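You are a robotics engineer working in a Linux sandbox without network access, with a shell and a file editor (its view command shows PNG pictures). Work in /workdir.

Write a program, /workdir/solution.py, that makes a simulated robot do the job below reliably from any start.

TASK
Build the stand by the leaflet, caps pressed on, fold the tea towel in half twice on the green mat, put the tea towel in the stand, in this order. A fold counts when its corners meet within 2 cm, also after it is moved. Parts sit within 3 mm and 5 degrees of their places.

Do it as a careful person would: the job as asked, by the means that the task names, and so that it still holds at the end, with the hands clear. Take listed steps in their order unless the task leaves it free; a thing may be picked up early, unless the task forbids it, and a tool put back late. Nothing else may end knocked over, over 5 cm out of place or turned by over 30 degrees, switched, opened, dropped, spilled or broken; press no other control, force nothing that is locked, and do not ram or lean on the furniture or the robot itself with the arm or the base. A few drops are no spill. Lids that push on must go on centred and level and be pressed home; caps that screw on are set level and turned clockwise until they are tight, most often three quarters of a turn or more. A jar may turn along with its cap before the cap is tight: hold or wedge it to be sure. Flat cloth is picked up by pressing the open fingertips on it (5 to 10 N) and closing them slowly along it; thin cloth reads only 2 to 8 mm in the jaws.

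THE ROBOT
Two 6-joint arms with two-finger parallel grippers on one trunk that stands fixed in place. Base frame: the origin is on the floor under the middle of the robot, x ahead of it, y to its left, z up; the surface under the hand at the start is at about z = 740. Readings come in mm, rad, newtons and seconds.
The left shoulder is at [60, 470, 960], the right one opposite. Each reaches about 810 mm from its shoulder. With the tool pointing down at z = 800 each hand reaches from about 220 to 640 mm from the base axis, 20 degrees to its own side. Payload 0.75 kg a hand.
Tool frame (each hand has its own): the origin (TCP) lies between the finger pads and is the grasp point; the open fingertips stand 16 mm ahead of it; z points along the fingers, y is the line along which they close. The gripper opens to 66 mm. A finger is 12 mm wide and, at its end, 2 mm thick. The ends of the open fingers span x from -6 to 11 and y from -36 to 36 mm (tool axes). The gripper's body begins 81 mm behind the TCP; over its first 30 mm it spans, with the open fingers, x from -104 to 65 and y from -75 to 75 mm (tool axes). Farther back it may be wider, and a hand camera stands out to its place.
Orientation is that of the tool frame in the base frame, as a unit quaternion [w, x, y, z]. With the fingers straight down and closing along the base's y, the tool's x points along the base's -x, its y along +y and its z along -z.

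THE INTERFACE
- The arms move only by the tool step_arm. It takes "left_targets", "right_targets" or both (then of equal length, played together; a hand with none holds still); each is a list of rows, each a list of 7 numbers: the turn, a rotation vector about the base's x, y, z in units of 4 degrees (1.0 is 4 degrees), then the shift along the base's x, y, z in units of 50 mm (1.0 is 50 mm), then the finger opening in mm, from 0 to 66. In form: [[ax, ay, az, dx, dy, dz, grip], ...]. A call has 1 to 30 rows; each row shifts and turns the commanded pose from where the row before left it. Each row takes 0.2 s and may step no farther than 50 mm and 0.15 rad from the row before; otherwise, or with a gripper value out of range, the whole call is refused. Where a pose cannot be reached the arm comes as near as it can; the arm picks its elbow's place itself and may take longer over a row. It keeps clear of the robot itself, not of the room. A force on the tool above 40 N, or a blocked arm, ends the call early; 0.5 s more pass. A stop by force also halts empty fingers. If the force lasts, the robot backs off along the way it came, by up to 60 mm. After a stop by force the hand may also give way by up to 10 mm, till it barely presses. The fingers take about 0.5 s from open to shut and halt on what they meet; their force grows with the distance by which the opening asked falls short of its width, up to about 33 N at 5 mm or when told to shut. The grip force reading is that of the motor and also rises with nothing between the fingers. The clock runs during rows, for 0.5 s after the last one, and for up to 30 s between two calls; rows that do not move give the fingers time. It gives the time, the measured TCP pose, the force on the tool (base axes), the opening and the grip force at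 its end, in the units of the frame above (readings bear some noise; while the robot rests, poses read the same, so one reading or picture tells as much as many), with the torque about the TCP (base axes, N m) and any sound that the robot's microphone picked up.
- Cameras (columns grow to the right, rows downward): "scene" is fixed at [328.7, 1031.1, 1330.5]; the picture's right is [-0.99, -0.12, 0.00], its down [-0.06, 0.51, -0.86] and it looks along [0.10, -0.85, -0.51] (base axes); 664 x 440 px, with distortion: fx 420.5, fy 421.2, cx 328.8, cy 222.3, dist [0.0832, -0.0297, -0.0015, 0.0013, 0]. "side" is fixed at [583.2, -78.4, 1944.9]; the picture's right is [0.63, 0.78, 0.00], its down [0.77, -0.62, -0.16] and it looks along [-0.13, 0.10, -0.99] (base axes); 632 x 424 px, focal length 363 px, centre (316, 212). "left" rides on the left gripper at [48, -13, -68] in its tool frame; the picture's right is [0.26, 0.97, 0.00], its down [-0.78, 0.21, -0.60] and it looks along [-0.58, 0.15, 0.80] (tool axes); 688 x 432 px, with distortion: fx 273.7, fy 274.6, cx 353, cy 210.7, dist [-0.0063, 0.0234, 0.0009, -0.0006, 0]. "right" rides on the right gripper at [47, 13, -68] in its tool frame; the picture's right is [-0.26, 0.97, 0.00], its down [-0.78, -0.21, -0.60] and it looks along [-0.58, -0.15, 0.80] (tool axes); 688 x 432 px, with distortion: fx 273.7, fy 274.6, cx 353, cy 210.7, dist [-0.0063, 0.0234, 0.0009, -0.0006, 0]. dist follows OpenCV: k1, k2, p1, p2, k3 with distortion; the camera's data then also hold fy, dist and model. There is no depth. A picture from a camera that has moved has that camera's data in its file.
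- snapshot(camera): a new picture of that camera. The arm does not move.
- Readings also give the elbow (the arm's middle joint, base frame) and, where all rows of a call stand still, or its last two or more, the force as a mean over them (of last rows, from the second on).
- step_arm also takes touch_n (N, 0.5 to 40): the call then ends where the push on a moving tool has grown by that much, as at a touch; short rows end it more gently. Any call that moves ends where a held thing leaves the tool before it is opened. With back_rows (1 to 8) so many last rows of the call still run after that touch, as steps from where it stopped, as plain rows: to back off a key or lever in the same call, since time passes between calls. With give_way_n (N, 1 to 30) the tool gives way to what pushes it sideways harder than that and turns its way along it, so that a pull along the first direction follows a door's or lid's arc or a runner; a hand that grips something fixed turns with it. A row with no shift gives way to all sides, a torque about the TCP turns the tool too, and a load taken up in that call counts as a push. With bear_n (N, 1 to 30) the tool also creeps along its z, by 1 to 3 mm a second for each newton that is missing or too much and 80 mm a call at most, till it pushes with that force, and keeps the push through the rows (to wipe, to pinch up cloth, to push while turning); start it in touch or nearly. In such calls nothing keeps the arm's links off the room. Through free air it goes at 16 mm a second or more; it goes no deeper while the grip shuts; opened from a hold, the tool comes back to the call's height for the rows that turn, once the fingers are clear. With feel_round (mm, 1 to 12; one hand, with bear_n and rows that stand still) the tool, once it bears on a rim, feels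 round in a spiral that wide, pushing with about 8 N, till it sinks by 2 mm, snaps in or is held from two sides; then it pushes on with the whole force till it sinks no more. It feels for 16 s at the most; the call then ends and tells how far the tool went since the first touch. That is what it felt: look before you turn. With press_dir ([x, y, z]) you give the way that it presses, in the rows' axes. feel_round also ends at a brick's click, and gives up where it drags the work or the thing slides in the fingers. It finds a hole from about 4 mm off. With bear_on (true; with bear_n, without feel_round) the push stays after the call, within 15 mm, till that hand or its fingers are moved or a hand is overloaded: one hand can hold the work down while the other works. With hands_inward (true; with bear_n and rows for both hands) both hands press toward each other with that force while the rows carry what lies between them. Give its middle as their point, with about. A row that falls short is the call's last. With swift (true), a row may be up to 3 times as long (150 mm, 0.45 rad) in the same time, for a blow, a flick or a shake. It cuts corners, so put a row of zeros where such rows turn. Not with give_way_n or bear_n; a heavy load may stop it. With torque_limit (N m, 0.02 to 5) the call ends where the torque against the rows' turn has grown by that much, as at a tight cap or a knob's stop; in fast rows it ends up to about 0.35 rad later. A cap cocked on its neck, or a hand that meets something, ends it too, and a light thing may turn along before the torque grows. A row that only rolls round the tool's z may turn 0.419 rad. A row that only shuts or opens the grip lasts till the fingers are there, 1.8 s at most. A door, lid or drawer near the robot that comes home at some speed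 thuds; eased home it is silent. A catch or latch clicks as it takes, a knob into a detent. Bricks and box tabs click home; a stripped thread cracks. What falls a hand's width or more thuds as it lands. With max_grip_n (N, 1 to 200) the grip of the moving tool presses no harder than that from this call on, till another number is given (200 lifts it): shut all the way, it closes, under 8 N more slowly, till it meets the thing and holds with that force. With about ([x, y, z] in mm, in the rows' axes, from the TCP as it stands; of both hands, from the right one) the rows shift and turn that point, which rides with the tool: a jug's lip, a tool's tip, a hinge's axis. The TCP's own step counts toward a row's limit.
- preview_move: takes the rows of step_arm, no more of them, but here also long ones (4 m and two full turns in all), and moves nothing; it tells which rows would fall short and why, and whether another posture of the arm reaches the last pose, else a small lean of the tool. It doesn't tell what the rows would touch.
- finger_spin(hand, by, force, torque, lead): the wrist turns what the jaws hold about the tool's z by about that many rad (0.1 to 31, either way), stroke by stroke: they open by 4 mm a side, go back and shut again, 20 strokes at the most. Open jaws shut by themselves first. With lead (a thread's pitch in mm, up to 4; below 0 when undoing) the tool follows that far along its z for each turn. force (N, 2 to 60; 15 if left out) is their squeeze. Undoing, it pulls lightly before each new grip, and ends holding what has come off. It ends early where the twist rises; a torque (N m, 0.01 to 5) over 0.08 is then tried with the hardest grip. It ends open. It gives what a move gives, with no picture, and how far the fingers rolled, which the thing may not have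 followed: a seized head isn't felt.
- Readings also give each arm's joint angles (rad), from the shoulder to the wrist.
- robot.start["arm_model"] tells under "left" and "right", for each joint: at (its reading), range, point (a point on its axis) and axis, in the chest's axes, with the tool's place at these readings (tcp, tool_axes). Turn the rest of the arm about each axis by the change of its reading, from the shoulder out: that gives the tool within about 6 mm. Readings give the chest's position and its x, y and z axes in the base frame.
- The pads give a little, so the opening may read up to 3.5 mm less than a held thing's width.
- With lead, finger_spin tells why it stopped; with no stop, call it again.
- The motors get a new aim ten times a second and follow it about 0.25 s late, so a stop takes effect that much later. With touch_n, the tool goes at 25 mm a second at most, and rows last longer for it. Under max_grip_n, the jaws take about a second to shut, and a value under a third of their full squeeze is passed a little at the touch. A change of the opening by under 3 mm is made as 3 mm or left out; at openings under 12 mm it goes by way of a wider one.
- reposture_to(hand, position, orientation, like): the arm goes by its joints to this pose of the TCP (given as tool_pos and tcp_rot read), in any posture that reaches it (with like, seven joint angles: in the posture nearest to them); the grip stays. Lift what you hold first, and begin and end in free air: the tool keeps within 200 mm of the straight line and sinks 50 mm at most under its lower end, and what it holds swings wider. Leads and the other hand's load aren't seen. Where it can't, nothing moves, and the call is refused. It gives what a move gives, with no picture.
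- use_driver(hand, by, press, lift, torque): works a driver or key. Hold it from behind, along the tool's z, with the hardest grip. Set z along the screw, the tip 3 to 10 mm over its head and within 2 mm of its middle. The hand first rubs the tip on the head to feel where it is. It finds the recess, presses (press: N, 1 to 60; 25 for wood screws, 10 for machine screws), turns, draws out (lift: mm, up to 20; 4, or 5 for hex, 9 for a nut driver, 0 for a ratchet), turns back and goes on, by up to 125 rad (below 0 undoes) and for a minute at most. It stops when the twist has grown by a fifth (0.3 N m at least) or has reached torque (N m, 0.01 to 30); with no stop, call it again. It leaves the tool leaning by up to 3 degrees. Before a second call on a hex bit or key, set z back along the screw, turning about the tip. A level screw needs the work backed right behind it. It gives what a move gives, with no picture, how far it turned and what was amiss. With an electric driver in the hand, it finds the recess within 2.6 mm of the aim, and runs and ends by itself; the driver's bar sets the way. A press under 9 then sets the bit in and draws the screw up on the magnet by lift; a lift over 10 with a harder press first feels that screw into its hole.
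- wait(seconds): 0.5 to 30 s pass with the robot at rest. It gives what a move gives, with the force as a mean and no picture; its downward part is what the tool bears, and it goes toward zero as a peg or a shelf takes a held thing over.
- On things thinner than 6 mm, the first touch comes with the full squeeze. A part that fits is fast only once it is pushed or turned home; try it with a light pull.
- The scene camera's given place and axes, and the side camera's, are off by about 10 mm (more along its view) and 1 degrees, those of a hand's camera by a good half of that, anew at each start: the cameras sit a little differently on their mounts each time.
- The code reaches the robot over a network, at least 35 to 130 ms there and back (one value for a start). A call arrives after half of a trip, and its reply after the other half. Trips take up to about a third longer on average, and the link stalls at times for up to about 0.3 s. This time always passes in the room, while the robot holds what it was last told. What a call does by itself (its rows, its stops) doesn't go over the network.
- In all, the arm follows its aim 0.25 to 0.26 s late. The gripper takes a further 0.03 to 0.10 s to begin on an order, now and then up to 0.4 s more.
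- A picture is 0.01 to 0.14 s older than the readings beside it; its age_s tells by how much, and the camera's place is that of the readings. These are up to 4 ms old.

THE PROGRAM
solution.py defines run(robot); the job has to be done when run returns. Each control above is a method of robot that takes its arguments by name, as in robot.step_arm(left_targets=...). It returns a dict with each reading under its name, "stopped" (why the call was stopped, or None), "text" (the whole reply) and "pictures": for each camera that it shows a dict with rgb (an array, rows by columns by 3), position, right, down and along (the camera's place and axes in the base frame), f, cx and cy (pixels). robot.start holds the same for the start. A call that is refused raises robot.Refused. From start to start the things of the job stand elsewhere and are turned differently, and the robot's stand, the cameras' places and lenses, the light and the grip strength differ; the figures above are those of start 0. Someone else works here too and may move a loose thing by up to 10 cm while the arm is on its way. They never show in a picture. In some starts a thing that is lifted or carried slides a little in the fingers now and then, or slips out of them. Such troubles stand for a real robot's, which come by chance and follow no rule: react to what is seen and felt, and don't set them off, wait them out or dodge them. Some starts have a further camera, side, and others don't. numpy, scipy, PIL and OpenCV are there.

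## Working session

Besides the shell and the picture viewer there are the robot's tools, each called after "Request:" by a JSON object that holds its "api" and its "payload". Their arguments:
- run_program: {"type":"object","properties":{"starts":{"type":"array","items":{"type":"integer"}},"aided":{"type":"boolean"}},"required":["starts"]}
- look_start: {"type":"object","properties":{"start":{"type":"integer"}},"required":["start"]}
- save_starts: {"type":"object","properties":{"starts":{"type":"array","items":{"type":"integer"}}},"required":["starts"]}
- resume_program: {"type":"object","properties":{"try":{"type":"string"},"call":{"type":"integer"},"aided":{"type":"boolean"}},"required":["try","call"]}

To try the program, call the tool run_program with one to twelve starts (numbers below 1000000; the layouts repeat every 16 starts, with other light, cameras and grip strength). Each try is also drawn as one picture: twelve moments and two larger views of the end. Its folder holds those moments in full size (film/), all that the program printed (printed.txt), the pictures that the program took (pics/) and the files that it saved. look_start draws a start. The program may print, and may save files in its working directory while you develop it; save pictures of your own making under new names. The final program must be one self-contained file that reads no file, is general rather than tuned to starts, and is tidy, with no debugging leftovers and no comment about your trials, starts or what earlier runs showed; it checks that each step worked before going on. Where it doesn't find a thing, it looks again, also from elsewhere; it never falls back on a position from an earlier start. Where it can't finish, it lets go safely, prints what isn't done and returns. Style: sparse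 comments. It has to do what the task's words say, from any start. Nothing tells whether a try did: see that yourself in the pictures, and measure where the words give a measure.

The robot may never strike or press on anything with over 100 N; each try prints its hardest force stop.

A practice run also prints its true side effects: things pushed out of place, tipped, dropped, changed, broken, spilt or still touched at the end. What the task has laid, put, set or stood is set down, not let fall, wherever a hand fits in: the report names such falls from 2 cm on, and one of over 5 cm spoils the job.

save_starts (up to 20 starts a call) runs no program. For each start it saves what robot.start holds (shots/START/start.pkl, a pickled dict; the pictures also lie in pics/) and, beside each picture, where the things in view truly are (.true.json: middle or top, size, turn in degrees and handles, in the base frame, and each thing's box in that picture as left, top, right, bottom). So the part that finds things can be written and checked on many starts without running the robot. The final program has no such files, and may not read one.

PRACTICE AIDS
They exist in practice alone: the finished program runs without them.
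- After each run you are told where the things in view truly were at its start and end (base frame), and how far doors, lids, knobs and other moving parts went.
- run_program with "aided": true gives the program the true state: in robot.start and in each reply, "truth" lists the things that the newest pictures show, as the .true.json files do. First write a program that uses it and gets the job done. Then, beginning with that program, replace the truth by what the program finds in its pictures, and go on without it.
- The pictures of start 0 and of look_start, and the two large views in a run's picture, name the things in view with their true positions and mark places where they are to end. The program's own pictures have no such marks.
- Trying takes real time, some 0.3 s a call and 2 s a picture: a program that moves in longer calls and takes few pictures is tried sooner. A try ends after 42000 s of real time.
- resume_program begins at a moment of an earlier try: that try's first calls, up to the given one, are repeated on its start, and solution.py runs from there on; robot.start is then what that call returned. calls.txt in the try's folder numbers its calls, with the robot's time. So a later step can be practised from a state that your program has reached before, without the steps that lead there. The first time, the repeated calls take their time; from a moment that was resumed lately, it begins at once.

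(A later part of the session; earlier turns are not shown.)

```bash
cd /workdir && cat src/d_fit.py src/e_find.py
```

```text
# ---------------------------------------------------------------- fitting shapes to edges

class Shape:
    """Blocks (low, high), upright rods (x, y, foot, top, radius) and level rings (x, y, z, radius).

    Screens are blocks that only hide.
    """

    def __init__(self, blocks=(), rods=(), rings=(), screens=()):
        self.blocks, self.screens = np.reshape(blocks, (-1, 2, 3)), np.reshape(screens, (-1, 2, 3))
        self.rods, self.rings = rods, rings
        self.corners = [list(itertools.product(np.linspace(low[0], high[0], 15), *zip(low[1:], high[1:])))
                        for low, high in self.blocks]

    def edges(self, eye):
        """Points on the edges that eye sees, with their directions and the points of close parallel edges."""
        found = []

        def add(points, ways, owner=None, beside=None):
            others = [block for k, block in enumerate(self.blocks) if k != owner] + list(self.screens)
            free = ~hidden(points, eye, others)
            beside = points + 1e3 if beside is None else beside
            found.append(np.stack(np.broadcast_arrays(points, ways, beside), 1)[free])

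        for k, (low, high) in enumerate(self.blocks):
            for along, side in itertools.product((0, 1), (0, 1)):
                across, steps = 1 - along, np.arange(low[along] + 2.5, high[along] - 2, 4.0)
                top = np.tile([low, high][side], (len(steps), 1)).astype(float)
                top[:, along], top[:, 2] = steps, high[2]
                faces = (eye[across] - top[0, across]) * (2 * side - 1) > 0
                add(top, np.eye(3)[along], k, top - (high - low) * UP if faces else None)
        for x, y, foot, top, radius in self.rods:
            away = bearing(np.array([x, y]) - eye[:2])
            spread = np.arccos(min(radius / max(norm(eye[:2] - [x, y]), 1e-6), 1))
            if spread > 1:
                for side in (-1, 1):
                    heights = np.arange(foot + 3, top - 1, 2.5)[:, None]
                    add([x, y, 0] + radius * toward(away + side * (np.pi - spread)) + heights * UP, UP)
            turns = away + (np.pi - spread) * np.linspace(-1, 1, 12)
            add(*ring(x, y, top - 1, radius, turns))
        for x, y, z, radius in self.rings:
            add(*ring(x, y, z, radius, np.linspace(0, 2 * np.pi, int(4 * radius), endpoint=False)), 0)
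        return np.concatenate(found).transpose(1, 0, 2)


def ring(x, y, z, radius, turns):
    out = np.array([toward(turn) for turn in turns])
    return [x, y, z] + radius * out, np.cross(UP, out)


def hidden(points, eye, blocks, margin=0.8):
    out = np.zeros(len(points), bool)
    way = np.where(np.abs(eye - points) < 1e-6, 1e-6, eye - points)
    for low, high in blocks:
        first, second = (low - margin - points) / way, (high + margin - points) / way
        enters, leaves = np.minimum(first, second).max(1), np.maximum(first, second).min(1)
        out |= (enters < leaves) & (leaves > 0)
    return out


def nudge(pose, change):
    """The pose shifted (mm) and turned (degrees) about its own axes."""
    return pose @ frame(change[:3], spin(rad(change[3:])))


def edge_profiles(shape, pose, shot, reach):
    """Contrast across each edge point in view, and how a change of the pose moves the point across."""
    points, ways, beside = shape.edges(apply(inverse(pose), shot.camera[:3, 3]))
    pixels = shot.project(apply(pose, points))
    ways = shot.project(apply(pose, points + 0.1 * ways)) - pixels
    ways /= np.maximum(norm(ways, axis=1, keepdims=True), 1e-9)
    across = ways[:, ::-1] * [-1, 1]
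    gap = np.abs(((shot.project(apply(pose, beside)) - pixels) * across).sum(1))
    seen = (lookup(shot.clear, pixels, cv2.INTER_NEAREST) > 0) & ((gap > 2.5) | (gap < 0.4))
    if not seen.any():
        return np.zeros((0, 4 * reach + 1)), np.zeros((0, 6)), points[seen]
    points, pixels, ways, across = points[seen], pixels[seen], ways[seen], across[seen]
    steps = np.arange(-2 * reach - 1, 2 * reach + 2) / 2
    line = pixels[:, None] + steps[:, None] * across[:, None]
    colours = sum(lookup(shot.smooth, line + along * ways[:, None]) for along in (-0.8, 0.8)) / 2
    contrast = norm(colours[:, 2:] - colours[:, :-2], axis=2) / (colours.mean((1, 2))[:, None] + 40)
    contrast *= lookup(shot.clear, line[:, 1:-1], cv2.INTER_NEAREST)
    moves = [((shot.project(apply(nudge(pose, 0.01 * axis), points)) - pixels) * across).sum(1) / 0.01 for axis in np.eye(6)]
    return contrast, np.transpose(moves), points


def edge_offsets(contrast, width):
    """Pixels to the best edge near each profile's middle, and its weight."""
    steps = (np.arange(contrast.shape[1]) - contrast.shape[1] // 2) / 2
    peak = np.pad((contrast[:, 1:-1] >= contrast[:, :-2]) & (contrast[:, 1:-1] > contrast[:, 2:]), ((0, 0), (1, 1)))
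    merit = peak * np.sqrt(contrast) * np.exp(-0.5 * (steps / width) ** 2)
    rows, best = np.arange(len(contrast)), np.clip(merit.argmax(1), 1, len(steps) - 2)
    before, at, after = (contrast[rows, best + k] for k in (-1, 0, 1))
    offsets = steps[best] + 0.25 * (after - before) / np.maximum(2 * at - before - after, 1e-6) * peak[rows, best]
    return offsets, peak[rows, best] * at ** 2 / (at ** 2 + 0.06 ** 2)


def search(shape, pose, shots, spread, count=6000):
    """The pose within spread (mm and degrees, own axes) whose edges lie best on those of the pictures."""
    trials = np.random.default_rng(0).uniform(-1, 1, (count, 6)) * spread
    contrast, moves, _ = (np.concatenate(part) for part in zip(*(edge_profiles(shape, pose, shot, 24) for shot in shots)))
    if len(contrast) < 10:
        return pose
    merit = np.pad(cv2.GaussianBlur(contrast ** 2 / (contrast ** 2 + 0.08 ** 2), (9, 1), 0), ((0, 0), (1, 1)))
    rows, best = np.arange(0, len(merit), len(merit) // 300 + 1), np.zeros(6)
    for share in (1.0, 0.3):
        changes = best + share * trials
        columns = np.clip((2 * changes @ moves[rows].T).round().astype(int) + merit.shape[1] // 2, 0, merit.shape[1] - 1)
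        best = changes[merit[rows, columns].sum(1).argmax()]
    return nudge(pose, best)


def fit(shape, pose, shots, spread):
    """Refines a pose that is right to some pixels; returns it and the share of its edges that the pictures bear out."""
    total, support = np.zeros(6), 0.0
    for width in (2.0, 1.5, 1.0, 0.8):
        contrast, moves, _ = (np.concatenate(part) for part in zip(*(edge_profiles(shape, pose, shot, 4) for shot in shots)))
        if len(contrast) < 10:
            return pose, 0.0
        offsets, weights = edge_offsets(contrast, width)
        moves, change = moves * spread, np.zeros(6)
        for _ in range(4):
            trust = weights / (1 + (2 * (offsets - moves @ change) / width) ** 2)
            change = np.linalg.solve((moves.T * trust) @ moves + np.eye(6), (moves.T * trust) @ offsets - total)
        pose, total = nudge(pose, change * spread), total + change
        support = np.mean(weights * (np.abs(offsets - moves @ change) < 1))
    return pose, support


# ---------------------------------------------------------------- the parts and how they are found

SLAT_WIDTH, SLAT_HEIGHT, HOLE, HOLE_INSET = 18.0, 11.0, 4.85, 10.0
BASE, TRAY = TABLE + 12.0, TABLE + 9.0
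DOWEL_X, DOWEL_Y, DOWEL, RED_TOP, WOOD_TOP = 130.0, 100.0, 3.95, 55.0, 67.0
CAP_HEIGHT, SIGN_TOP, SLATS_TOP = 19.0, 53.0, 44.0
MAT, TOWEL, STRIP, FOLDED = np.array([[170.0, 240.0], [140.0, 200.0], [70.0, 200.0], [70.0, 100.0]])
HALF_TURN = frame(axes=rz(np.pi))


class Bar:
    """A kind of slat. Its frame lies in the middle of its underside, with x along it."""

    def __init__(self, name, colour, length, sign=()):
        self.name, self.colour, self.length = name, colour, length
        self.span = length - 2 * HOLE_INSET
        self.block = np.array([[-length / 2, -SLAT_WIDTH / 2, 0], [length / 2, SLAT_WIDTH / 2, SLAT_HEIGHT]])
        self.holes = np.array([[side * self.span / 2, 0, SLAT_HEIGHT] for side in (-1, 1)])
        self.shape = Shape([self.block, *sign], rings=[(*hole, HOLE) for hole in self.holes])


LONG, SHORT = Bar('long slat', WOOD, 280.0), Bar('short slat', TEAL, 220.0)
BOARD = Bar('price board', DARK, 220.0, [[[-80, -3.8, SLAT_HEIGHT], [80, 3.8, SIGN_TOP]]])


def discs(*profile):
    return np.concatenate([ring(0, 0, z, radius, np.arange(28) * np.pi / 14)[0] for z, radius in profile])


# The cap's frame lies in its middle, with z toward its head; the stub's lies in the top of a red dowel.
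CAP = [discs((-9.5, 11), (4, 11)), discs((4, 11), (6.5, 12), (8.5, 11.3), (9.5, 9.3))]
STUB = [discs((SLATS_TOP - RED_TOP, DOWEL), (-1, DOWEL), (0, DOWEL - 0.8))]


def stand_shape(screens=()):
    """The stand's frame lies in the middle of the base's top, with x toward the wooden dowels."""
    rods = [(x, y, 0, WOOD_TOP if x > 0 else RED_TOP, DOWEL) for x in (-DOWEL_X, DOWEL_X) for y in (-DOWEL_Y, DOWEL_Y)]
    return Shape([[[-143, -113, -12], [143, 113, 0]]], rods, screens=screens)


def share_of(colour, points, shots):
    """Which share of the points has that colour, going by the pictures that see them."""
    seen = np.array([shot.colour_at(points) for shot in shots])
    return (seen == colour).sum(0).sum(-1) / np.maximum((seen > 0).sum(0).sum(-1), 1)


def best_rectangle(chart, merits, half_x, half_y, band, step):
    """The level pose (height zero) of the rectangle with the most merit just inside it and the least just outside.

    Also gives the share of its outline that the merits bear out.
    """
    reach = int((np.hypot(half_x, half_y) + band) / chart.cell)
    x, y = np.meshgrid(*[np.arange(-reach, reach + 1) * chart.cell] * 2)
    peaks = []
    for turn in rad(np.arange(-90, 90, step)):
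        c, s = np.cos(turn), np.sin(turn)
        out = np.maximum(np.abs(c * x + s * y) - half_x, np.abs(c * y - s * x) - half_y)
        mask = (-np.clip(2 * out / chart.cell, -1, 1) * (np.abs(out) < band)).astype(np.float32)
        merit = cv2.filter2D(merits.astype(np.float32), -1, mask, borderType=cv2.BORDER_CONSTANT) / np.abs(mask).sum()
        peaks.append((merit.max(), turn, chart.place(np.unravel_index(merit.argmax(), merit.shape)[::-1])))
    share, turn, spot = max(peaks, key=lambda peak: peak[0])
    return frame(at_height(spot, 0), rz(turn)), share


def find_holes(shot, chart, z):
    """Dark spots in wood or teal: (colour, place)."""
    holes, turns = [], np.arange(8) * np.pi / 4
    green = lookup(shot.smooth[..., 1] * shot.clear, chart.pixels(shot, z))
    around = np.sort([np.roll(green, (6.8 / chart.cell * toward(turn)[:2]).round().astype(int), (1, 0))
                      for turn in turns], axis=0)
    depth = cv2.GaussianBlur(green, (0, 0), 2.2 / chart.cell) / (around[1:4].mean(0) + 1)
    lowest = (depth == cv2.erode(depth, np.ones((11, 11)))) & (depth < 0.9) & (around[0] > 0)
    for spot in chart.place(np.argwhere(lowest)[:, ::-1]):
        rim = shot.colour_at(ring(*spot, z, 7.0, turns)[0])
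        if shot.colour_at([[*spot, z]])[0] not in (UNSEEN, RED):
            holes += [(colour, at_height(spot, z)) for colour in (WOOD, TEAL) if (rim == colour).sum() >= 5]
    return holes


def slat_guesses(shot, bar, holes):
    """Poses in which the bar might lie, going by two of the holes, or by one and the edges that run from it."""
    eye, line = shot.camera[:3, 3], np.linspace(12, bar.span - 40, 30)[:, None]
    for first, second in itertools.combinations(holes, 2):
        scale = bar.span / norm(second - first)
        middle = eye + scale * ((first + second) / 2 - eye) - SLAT_HEIGHT * UP
        if -8 < middle[2] - TABLE < 35 and share_of(bar.colour, first + line * unit(second - first), [shot]) > 0.6:
            yield frame(middle, rz(bearing(second - first)))
    axes = np.array([rz(turn) for turn in rad(np.arange(0, 360, 0.5))])
    for spot in holes:
        lanes = [spot + line * axes[:, None, :, 0] + side * axes[:, None, :, 1] for side in (-13, -5, 5, 13)]
        shades = [lookup(shot.smooth * shot.clear[..., None], shot.project(lane)) for lane in lanes]
        seen = np.min(shades, axis=(0, 3)) > 0
        steps = [np.minimum(norm(a - b, axis=2) / (norm(a + b, axis=2) + 1), 0.08) for a, b in (shades[:2], shades[2:])]
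        filled = np.minimum(share_of(bar.colour, lanes[1], [shot]), share_of(bar.colour, lanes[2], [shot]))
        best = (filled + (seen * sum(steps)).sum(1) / (seen.sum(1) + 3)).argmax()
        for level in (TABLE, TRAY) if filled[best] > 0.7 else ():
            hole = eye + (spot - eye) * (level + SLAT_HEIGHT - eye[2]) / (spot[2] - eye[2])
            yield frame(hole + bar.span / 2 * axes[best, :, 0] - SLAT_HEIGHT * UP, axes[best])


def find_slats(shots, low, high):
    """The slats that lie flat in a region: (bar, pose, merit), best first. One end may be covered."""
    chart, found = Chart(low, high, 1.0), []
    every = {shot: find_holes(shot, chart, TRAY + 7) for shot in shots}
    marks = {shot: shot.project([spot for _, spot in holes]) for shot, holes in every.items() if holes}
    for shot, holes in every.items():
        for bar in (LONG, SHORT):
            spine, spread = np.linspace(*bar.holes, 30), np.array([2, 2, 2, 0.1, 0.5, 1])
            for guess in slat_guesses(shot, bar, [spot for colour, spot in holes if colour == bar.colour]):
                pose, support = fit(bar.shape, guess, [shot], spread)
                if support > 0.5 and len(shots) > 1:
                    pose, support = fit(bar.shape, pose, shots, spread)
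                colours = np.array([other.colour_at(apply(pose, spine)) for other in shots])
                if support > 0.5 and (colours == bar.colour).any(0).sum() > 10:
                    matched = sum(any(norm(pixels - other.project(hole), axis=1).min() < 4 for other, pixels in marks.items())
                                  for hole in apply(pose, bar.holes))
                    found.append((bar, pose, support * np.sqrt(np.mean(colours.any(0))) * (0.6 + 0.2 * matched)))
    slats = []
    for bar, pose, merit in sorted(found, key=lambda slat: -slat[2]):
        if not any(lies_along(bar, pose, other, 14 if merit > 0.7 else 24) for _, other, _ in slats):
            slats.append((bar, pose, merit))
    return slats


def lies_along(bar, pose, other, within):
    ends = apply(inverse(other) @ pose, bar.holes)
    return abs(ends[:, 1].mean()) < within and abs(ends[:, 0].mean()) < bar.span / 2 and np.ptp(ends[:, 1]) < 50


def find_board(shot, near):
    """The price board standing within reach of a pose, and its merit. Its lettering faces its own y."""
    grey = shot.smooth.max(2)
    dark = (grey < 0.42 * np.percentile(grey[shot.clear > 0], 90)) & (shot.colours == DARK)
    merits = (2.0 * cv2.morphologyEx(dark.astype(np.uint8), cv2.MORPH_CLOSE, np.ones((9, 9))) - 1) * shot.clear
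    chart = Chart(near[:2, 3] - 250, near[:2, 3] + 250, 2.0)
    level = raised(best_rectangle(chart, lookup(merits, chart.pixels(shot, near[2, 3] + 15)), 108, 14, 14, 1.0)[0], near[2, 3])
    options = []
    for across in range(-15, 16, 3):
        pose = search(BOARD.shape, level @ frame([0, across, 0]), [shot], np.array([6, 1.5, 0, 0, 0, 1.5]), 1500)
        options.append(fit(BOARD.shape, pose, [shot], np.array([2, 2, 2, 0.1, 0.3, 1])))
    pose, support = max(options, key=lambda option: (merits * shot.cover(BOARD.shape.corners, option[0])).sum())
    side = np.sign(apply(inverse(pose), shot.camera[:3, 3])[1])
    face = apply(pose, [[x, 3.8 * side, z] for x in range(-70, 70, 2) for z in range(22, 44, 2)])
    shades = lookup(grey, shot.project(face))
    lettered = np.mean(shades > 1.6 * np.percentile(shades, 25)) > 0.06
    say('   board', pose[:3, 3], support, float(np.mean(shades > 1.6 * np.percentile(shades, 25))))  #dev
    filled = merits[shot.cover(BOARD.shape.corners, pose) > 0].mean()
    return pose if lettered == (side > 0) else pose @ HALF_TURN, support * (filled > 0.6)


def squared(held):
    """The pose in the hand that the pads give a bar: midway between them and parallel to them."""
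    along, across = unit(held[:3, 0] * [1, 0, 1]), np.sign(held[1, 1]) * np.array([0, 1, 0])
    return frame(held[:3, 3] * [1, 0, 1], np.c_[along, across, np.cross(along, across)])


def pivoted(held, angle):
    pads = np.array([1.0, 0.0, 11.0])
    return frame(pads, ry(angle)) @ shifted(held, -pads)


def pivot_in_hand(shot, bar, held):
    """How far a held bar has turned between the pads, going by its far hole or the edges of its sign."""
    if bar is BOARD:
        pose, _ = fit(bar.shape, shot.tool @ held, [shot], np.array([0.01, 0.1, 0.01, 0.01, 5, 0.01]))
        say('      pivot', float(deg(turn_of(inverse(shot.tool) @ pose @ inverse(held))[1])), _)  #dev
        return turn_of(inverse(shot.tool) @ pose @ inverse(held))[1]
    angles = rad(np.arange(-10, 10, 0.04))
    line = [[-np.sign(held[0, 0]) * (bar.span / 2 + x), y, SLAT_HEIGHT] for x in range(-9, 10) for y in (-1.5, 0, 1.5)]
    pixels = shot.project([apply(shot.tool @ pivoted(held, angle), line) for angle in angles])
    shades = lookup(shot.smooth[..., 1], pixels).reshape(len(angles), -1, 3).mean(2) + 5
    depth = shades[:, 5:14].mean(1) / np.minimum(shades[:, :4].mean(1), shades[:, 15:].mean(1))
    say('      pivot', float(deg(angles[depth.argmin()])), float(depth.min()))  #dev
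    return angles[depth.argmin()]


def find_stand(shots, low, high):
    """The stand's rough pose, and whether its red dowels are where that puts them."""
    chart = Chart(low, high, 3.0)
    colours = chart.colours(shots, BASE)
    pale = np.select([colours == PALE, (colours == WOOD) | (colours == GREEN) | (colours == RED)], [1, -1], 0)
    pose, shape = raised(best_rectangle(chart, pale, 143, 113, 20, 2.0)[0], BASE), stand_shape()
    pose = search(shape, pose, shots, np.array([6, 6, 0, 0, 0, 2]))
    pose, _ = fit(shape, pose, shots, np.array([3, 3, 2, 0.2, 0.2, 1]))
    shafts = [[-DOWEL_X, y, z] for y in (-DOWEL_Y, DOWEL_Y) for z in range(10, 54, 3)]
    pose = max((pose, pose @ HALF_TURN), key=lambda option: share_of(RED, apply(option, shafts), shots))
    return pose, share_of(RED, apply(pose, shafts), shots)


def solid_red(red, scale):
    """The parts of a red mask, at scale pixels to the mm, that are as broad as a cap; printed lines are not."""
    _, labels, stats, _ = cv2.connectedComponentsWithStats((~red).astype(np.uint8), connectivity=4)
    filled = (red | (stats[labels, cv2.CC_STAT_AREA] < 80 * scale ** 2)).astype(np.uint8)
    size = int(8 * scale) * 2 + 1
    core = cv2.morphologyEx(filled, cv2.MORPH_OPEN, cv2.getStructuringElement(cv2.MORPH_ELLIPSE, (size, size)))
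    return filled & cv2.dilate(core, np.ones((int(scale) * 2 + 1,) * 2))


def find_caps(shots, low, high):
    """Rough places of the red blobs of a cap's size."""
    level, chart, caps = TRAY + 8, Chart(low, high, 1.0), []
    for shot in shots:
        colours = lookup(shot.colours, chart.pixels(shot, level), cv2.INTER_NEAREST)
        _, _, stats, middles = cv2.connectedComponentsWithStats(solid_red(colours == RED, 1.0))
        for area, spot in zip(stats[1:, cv2.CC_STAT_AREA], chart.place(middles[1:])):
            if area < 1400:
                caps.append((norm(spot - shot.camera[:2, 3]), at_height(spot, level)))
    kept = []
    for _, spot in sorted(caps, key=lambda cap: cap[0]):
        if all(norm(spot - other) > 22 for other in kept):
            kept.append(spot)
    return kept


def red_near(shot, centre, reach):
    return (shot.colours == RED) & (shot.cover([discs((-reach, reach), (reach, reach))], frame(centre)) > 0)


def match(solids, pose, shots, blobs, steps):
    """Moves pose along x, y, z and about z until its outlines best cover the blobs; returns it and the overlap."""
    def overlap(pose):
        masks = [shot.cover(solids, pose) & shot.clear for shot in shots]
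        both = sum(cv2.countNonZero(mask & blob) for mask, blob in zip(masks, blobs))
        return both / max(sum(map(cv2.countNonZero, masks + blobs)) - both, 1)

    blobs, best = [blob.astype(np.uint8) for blob in blobs], -1.0
    moves = [move for move in np.r_[np.diag(steps), -np.diag(steps)] if move.any()]
    for share in (1, 0.5, 0.25, 0.1, 0.05):
        for _ in range(12):
            options = [frame(pose[:3, 3] + share * move[:3], rz(rad(share * move[3])) @ pose[:3, :3]) for move in moves]
            score, option = max(((overlap(option), option) for option in [pose] + options), key=lambda pair: pair[0])
            if score <= best:
                break
            best, pose = score, option
    return pose, best


def cap_pose(shots, spot):
    """The pose of the cap at spot, upright, on its side or on its head, and how well it fits."""
    blobs = [solid_red(red_near(shot, spot, 26), shot.lens[0, 0] / norm(spot - shot.camera[:3, 3])) for shot in shots]
    pose, overlap = match(CAP, frame(spot), shots, blobs, [3, 3, 3, 0])
    options = [match(CAP, frame(pose[:3, 3], axes), shots, blobs, [1, 1, 1, turn])
               for axes, turn in [(rx(np.pi), 0)] + [(rz(rad(turn)) @ ry(rad(86)), 15) for turn in range(0, 360, 60)]]
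    other = max(options, key=lambda option: option[1])
    say('   cap', pose[:3, 3], overlap, np.array([option[1] for option in options]))  #dev
    return other if other[1] > overlap + 0.015 else (pose, overlap)


def find_mat(shots):
    chart = Chart((200, -520), (780, 460), 4.0)
    colours = chart.colours(shots, TABLE)
    return raised(best_rectangle(chart, 1.0 * (colours == GREEN) - (colours == WOOD), *MAT, 20, 2.0)[0], CLOTH)


class ClothView:
    """Tells cloth from what it lies on in some pictures. Poses of cloth are level."""

    def __init__(self, shots, mat):
        self.shots, self.mat = shots, mat

    def merits(self, chart):
        colours = chart.colours(self.shots, CLOTH)
        local = apply(inverse(self.mat), np.stack([chart.x, chart.y, 0 * chart.x], -1))
        on_mat = (np.abs(local[..., :2]) < MAT - 6).all(-1)
        cloth = np.isin(colours, (PALE, RED)) | on_mat & np.isin(colours, (WOOD, DARK))
        return np.select([cloth, colours == UNSEEN], [1, 0], -1).astype(np.float32)

    def whole(self, half):
        """The rectangle of cloth with these half sizes, x pointing away from the robot, and how well it fits."""
        chart = Chart((150, -480), (780, 460), 3.0)
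        pose, share = best_rectangle(chart, self.merits(chart), *half, 24, 2.0)
        return raised(pose, CLOTH), share

    def corner(self, guess, side, legs, reach, turns=12):
        """The corner near guess, where the edge that x points out of meets the one on the given side, and how clear it is.

        legs are the lengths of the two edges to go by.
        """
        size = max(legs) + 1.5 * reach + 10
        chart, peaks = Chart(guess[:2, 3] - size, guess[:2, 3] + size, 1.0), []
        merits = self.merits(chart)
        x, y = np.meshgrid(*[np.arange(-leg - reach - 6, reach + 7) for leg in legs[::-1]], indexing='ij')
        spots, near = np.stack([x + 0.5, side * (y + 0.5), 0 * x], -1), np.maximum(np.abs(x), np.abs(y)) <= reach
        for turn in rad(np.arange(-turns, turns + 1, 1.5)):
            pose = guess @ frame(axes=rz(turn))
            seen = lookup(merits, chart.cells(apply(pose, spots - [0.5, side * 0.5, 0])), cv2.INTER_NEAREST)
            shares = []
            for axis, leg in enumerate(legs):
                steps = np.mean([(np.roll(seen, k, axis) > 0) & (np.roll(seen, -1 - k, axis) < 0) for k in range(5)], axis=0)
                total = np.cumsum(steps, 1 - axis)
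                shares.append((total - np.roll(total, leg, 1 - axis)) / leg)
            merit = np.sqrt(np.maximum(shares[0] * shares[1], 0)) * near
            peaks.append((merit.max(), pose @ frame(spots.reshape(-1, 3)[merit.argmax()])))
        share, pose = max(peaks, key=lambda peak: peak[0])
        return pose, share
```

```bash
cd /workdir && cat src/f_hand.py src/i_run.py dev/e36.py dev/devtools.py
```

```text
# ---------------------------------------------------------------- looking, taking and setting down

CAMERA_TURN = rad(14.5)
CLEAR = TABLE + 145


def leaned(arm, pose, pivot=None, margin=0.1):
    """The pose, leaned away from the shoulder about pivot just enough to be in reach."""
    pivot = pose[:3, 3] if pivot is None else pivot
    axis = toward(arm.natural_heading(pivot) - np.pi / 2)
    for angle in rad(np.arange(0, 60, 2.0)):
        option = frame(pivot, spin(axis * angle)) @ shifted(pose, -pivot)
        if arm.margin(option) > margin or arm.ik(option)[4] < JOINT_LOW[4] + margin:
            return option
    return pose


def view_pose(arm, target, heading, distance, slant=9.0, tilt=0.0):
    """The camera faces heading and sees target slant degrees below its picture's top, tilt degrees off the vertical."""
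    pose = tool_pose(target, heading - arm.side * CAMERA_TURN)
    sight = rz(heading) @ ry(np.pi - rad(slant)) @ UP
    pose = shifted(pose, -distance * sight - pose[:3, :3] @ arm.mount[:3, 3])
    pose = frame(target, spin(toward(heading - np.pi / 2) * rad(tilt - slant))) @ shifted(pose, -target)
    return leaned(arm, pose, target, 0.15)


def tip_pose(point, heading, pitch=0.0):
    """The tool with the lowest corner of its fingertips at point."""
    pose = tool_pose(point, heading, pitch)
    return shifted(pose, -pose[:3, :3] @ [8 * np.tanh(pitch * 8), 0, TIP])


def least_pitch(arm, point, heading, margin=0.12):
    for pitch in rad(np.arange(0, 41, 2.5)):
        if arm.margin(tip_pose(point, heading, pitch)) > margin:
            break
    return pitch


def handy(arm, point, heading):
    """heading or its opposite, whichever suits the wrist; it is biased toward the middle of the table."""
    best = arm.natural_heading(point) - 0.25 * arm.side
    return best + wrap(heading - best, np.pi)


class Hands(Rig):
    """Moves that serve every kind of part."""

    def travel(self, arm, *poses, height=CLEAR, opening=None):
        """Goes to the first pose over the given height, and on through the others."""
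        start, end = arm.goal, poses[0]
        over = [leaned(arm, raised(pose, height - pose[2, 3]), margin=0.0) for pose in (start, end) if pose[2, 3] < height - 1]
        if opening is not None and start[2, 3] < height - 1:
            self.move(arm, over.pop(0))
        arm.grip = arm.grip if opening is None else opening
        self.move(arm, *over, *poses)

    def rest(self, arm):
        self.travel(arm, tool_pose(arm.shoulder + [280, 0, 20], 0))

    def look(self, arm, target, heading, distance, slant=9.0, tilt=9.0, tag=''):
        self.travel(arm, view_pose(arm, target, heading, distance, slant, tilt), opening=OPEN if arm.grip else None)
        return self.shoot(arm, tag)

    def grasp(self, arm, pose, opening):
        """Comes down along the fingers and shuts them; returns the width held."""
        back = -pose[:3, 2]
        self.travel(arm, shifted(pose, 45 * back), shifted(pose, 22 * back), opening=opening)
        self.settle(arm, within=2.5, tries=2)
        self.lower(arm, pose)
        arm.taken = pose
        return self.jaws(arm, 0)

    def lower(self, arm, pose):
        """Comes down to pose, the last of the way by the readings."""
        self.move(arm, raised(pose, 5), speed=50)
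        for _ in range(2):
            left = arm.pose[2, 3] - pose[2, 3]
            if left > 1.2:
                self.sink(arm, [raised(arm.goal, -min(left - 0.3, 7))], arm.aim - arm.reading_for(arm.goal), 4.0)

    def let_go(self, arm, by=14.0):
        self.jaws(arm, min(arm.opening + by, OPEN))
        arm.taken = None
        self.move(arm, leaned(arm, shifted(arm.goal, -30 * arm.goal[:3, 2]), margin=0.0), speed=100)

    def free_hands(self):
        """Puts back what the hands hold and takes them out of the way."""
        for arm in sorted(self.arms, key=lambda arm: arm.taken is not None):
            if arm.taken is not None and self.jaws(arm, 0) > 4:
                self.travel(arm, raised(arm.taken, 20))
                self.lower(arm, arm.taken)
            if arm.grip < 1:
                self.let_go(arm)
            self.rest(arm)

    def sink(self, arm, poses, bias, step):
        """Goes through poses in short rows, with the offset of the aim that home_in has found."""
        rows = []
        for a, b in zip([arm.goal] + poses, poses):
            count = int(norm((b - a)[:3, 3]) / step) + 1
            rows += [arm.reading_for(blend(a, b, (k + 1) / count)) + bias for k in range(count)]
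        arm.goal = poses[-1]
        return self.send({arm: rows + rows[-1:]})

    def press(self, arm, forces, floor):
        """Pushes straight down with each force in turn, following what gives way until the tool is down to floor."""
        for force in forces:
            arm.goal = frame(at_height(arm.goal[:3, 3], arm.pose[2, 3]), arm.goal[:3, :3])
            if arm.goal[2, 3] < floor:
                break
            aim = arm.pushing(arm.reading_for(arm.goal), force)
            stopped = self.send({arm: [(arm.aim + aim) / 2, aim, aim]})
            say('   press', force, (arm.pose - arm.goal)[:3, 3], deg(turn_of(arm.pose @ inverse(arm.goal))), arm.force)  #dev
            if stopped:
                break

    def drag(self, pulls, heading, depth):
        """Presses the open fingertips on spots and pulls them along: {arm: (from, to)}."""
        pitches = {arm: max(least_pitch(arm, spot, heading) for spot in ends) for arm, ends in pulls.items()}

        def poses(end, height):
            return {arm: [tip_pose(ends[end] + height * UP, heading, pitches[arm])] for arm, ends in pulls.items()}

        for arm in pulls:
            self.travel(arm, *poses(0, 40)[arm], *poses(0, 12)[arm], opening=OPEN)
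        self.settle(*pulls, within=2)
        self.move_together(poses(0, -depth), speed=30)
        self.move_together(poses(1, -depth), speed=40, pressing=True)
        self.move_together(poses(1, 50), speed=100)


# ---------------------------------------------------------------- the whole job

class Job(Folder):
    def steps(self):
        steps = [('calibrating the hands', self.prepare), ('making room', self.make_room), ('clearing the base', self.park_board)]
        steps += [(f'part {count + 1} of the stand', functools.partial(self.add, count)) for count in range(len(LEAFLET))]
        steps += [(f'cap {count + 1}', functools.partial(self.add_cap, seat)) for count, seat in enumerate(CAP_SEATS)]
        return steps + [('the first fold', self.fold_lengthwise), ('the second fold', self.fold_across), ('stowing the towel', self.stow)]

    def make_room(self):
        self.survey_stand()
        self.square_towel()
        self.free_hands()

    def attempt(self, step):
        """Runs a step; returns what went wrong, if anything did."""
        try:
            step()
        except (Trouble, self.robot.Refused) as trouble:
            say('TROUBLE', self.calls, trouble, '|', *[f.name for f in traceback.extract_tb(trouble.__traceback__)[1:]]); peek(self, 'trouble')  #dev
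            return trouble
        return None

    def work(self, steps):
        for done, (name, step) in enumerate(steps):
            for self.troubled in (False, True, True, True):
                trouble = self.attempt(step)
                if trouble is None:
                    break
                self.slats, self.caps = [], []
                self.attempt(self.free_hands)
            else:
                print(f'Stopped at {name}: {trouble}. Not done: {", ".join(name for name, _ in steps[done:])}.')
                return
            checkpoint(self, name)  #dev


def run(robot):
    job = Job(robot)
    job.work(job.steps())
def run(robot):
    try:
        job = Job(robot)
        steps = job.steps()[:-2]
        def extra():
            job.survey(job.right, RIGHT_VIEWS); job.rest(job.right)
        steps.insert(-1, ('extra', extra)); steps.insert(7, ('extra', extra))
        job.work(steps)
    except Exception:
        say(traceback.format_exc())
def watch(rig, arm, target, heading, distance, tilt):
    rig.travel(arm, view_pose(arm, target, heading, distance, 10, tilt), opening=66)
    rig.watcher = arm.name

def peek(rig, tag, cams=('scene',)):
    cams = ([rig.watcher] if getattr(rig, 'watcher', None) else []) + list(cams)
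    for c in cams:
        r = rig.robot.snapshot(camera=c); rig.calls += 1
        keep('peek', tag, c, packed(r['pictures'][c]['rgb']))
    rig.truth = r.get('truth')
    for t in rig.truth or []:
        if t['name'] == 'tea towel':
            c = np.array(t['own_corners'])
            f = lambda v: str(np.round(v).astype(int).tolist()).replace(' ', '')
            say('PEEK', rig.calls, tag, f(c), 'gaps', f(c[3] - c[0]), f(c[2] - c[1]), *(['second', f(c[0] - c[1]), f(c[3] - c[2]), 'worst', round(max(norm(a - b) for a in c for b in c))] if norm(c[0] - c[1]) < 100 else []))
            return np.array(t['own_corners'])

def run_number():
    import os
    return int(os.path.basename(os.getcwd()).split('_')[0])

def start_number():
    import os
    return int(os.path.basename(os.getcwd()).split('start')[1].split('_')[0])

def checkpoint(job, tag):
    state = {k: v for k, v in vars(job).items() if k not in ('robot', 'reply', 'left', 'right', 'arms', 'built', 'slats', 'truth')}
    state.update(built=len(job.built), left=vars(job.left), right=vars(job.right))
    pickle.dump(state, open(f'state_{job.calls}.pkl', 'wb')); say('CHECKPOINT', tag, job.calls, 't', job.clock)

def restored(cls, robot, run, call):
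    class R:
        start = pickle.load(open(f'/workdir/shots/{start_number() % 16}/start.pkl', 'rb'))
    job = cls(R); job.robot = robot
    state = pickle.load(open(f'/workdir/runs/{run:03d}_start{start_number()}/state_{call}.pkl', 'rb'))
    for arm in job.arms: vars(arm).update(state.pop(arm.name))
    vars(job).update(state); job.built = LEAFLET[:job.built]
    return job
```

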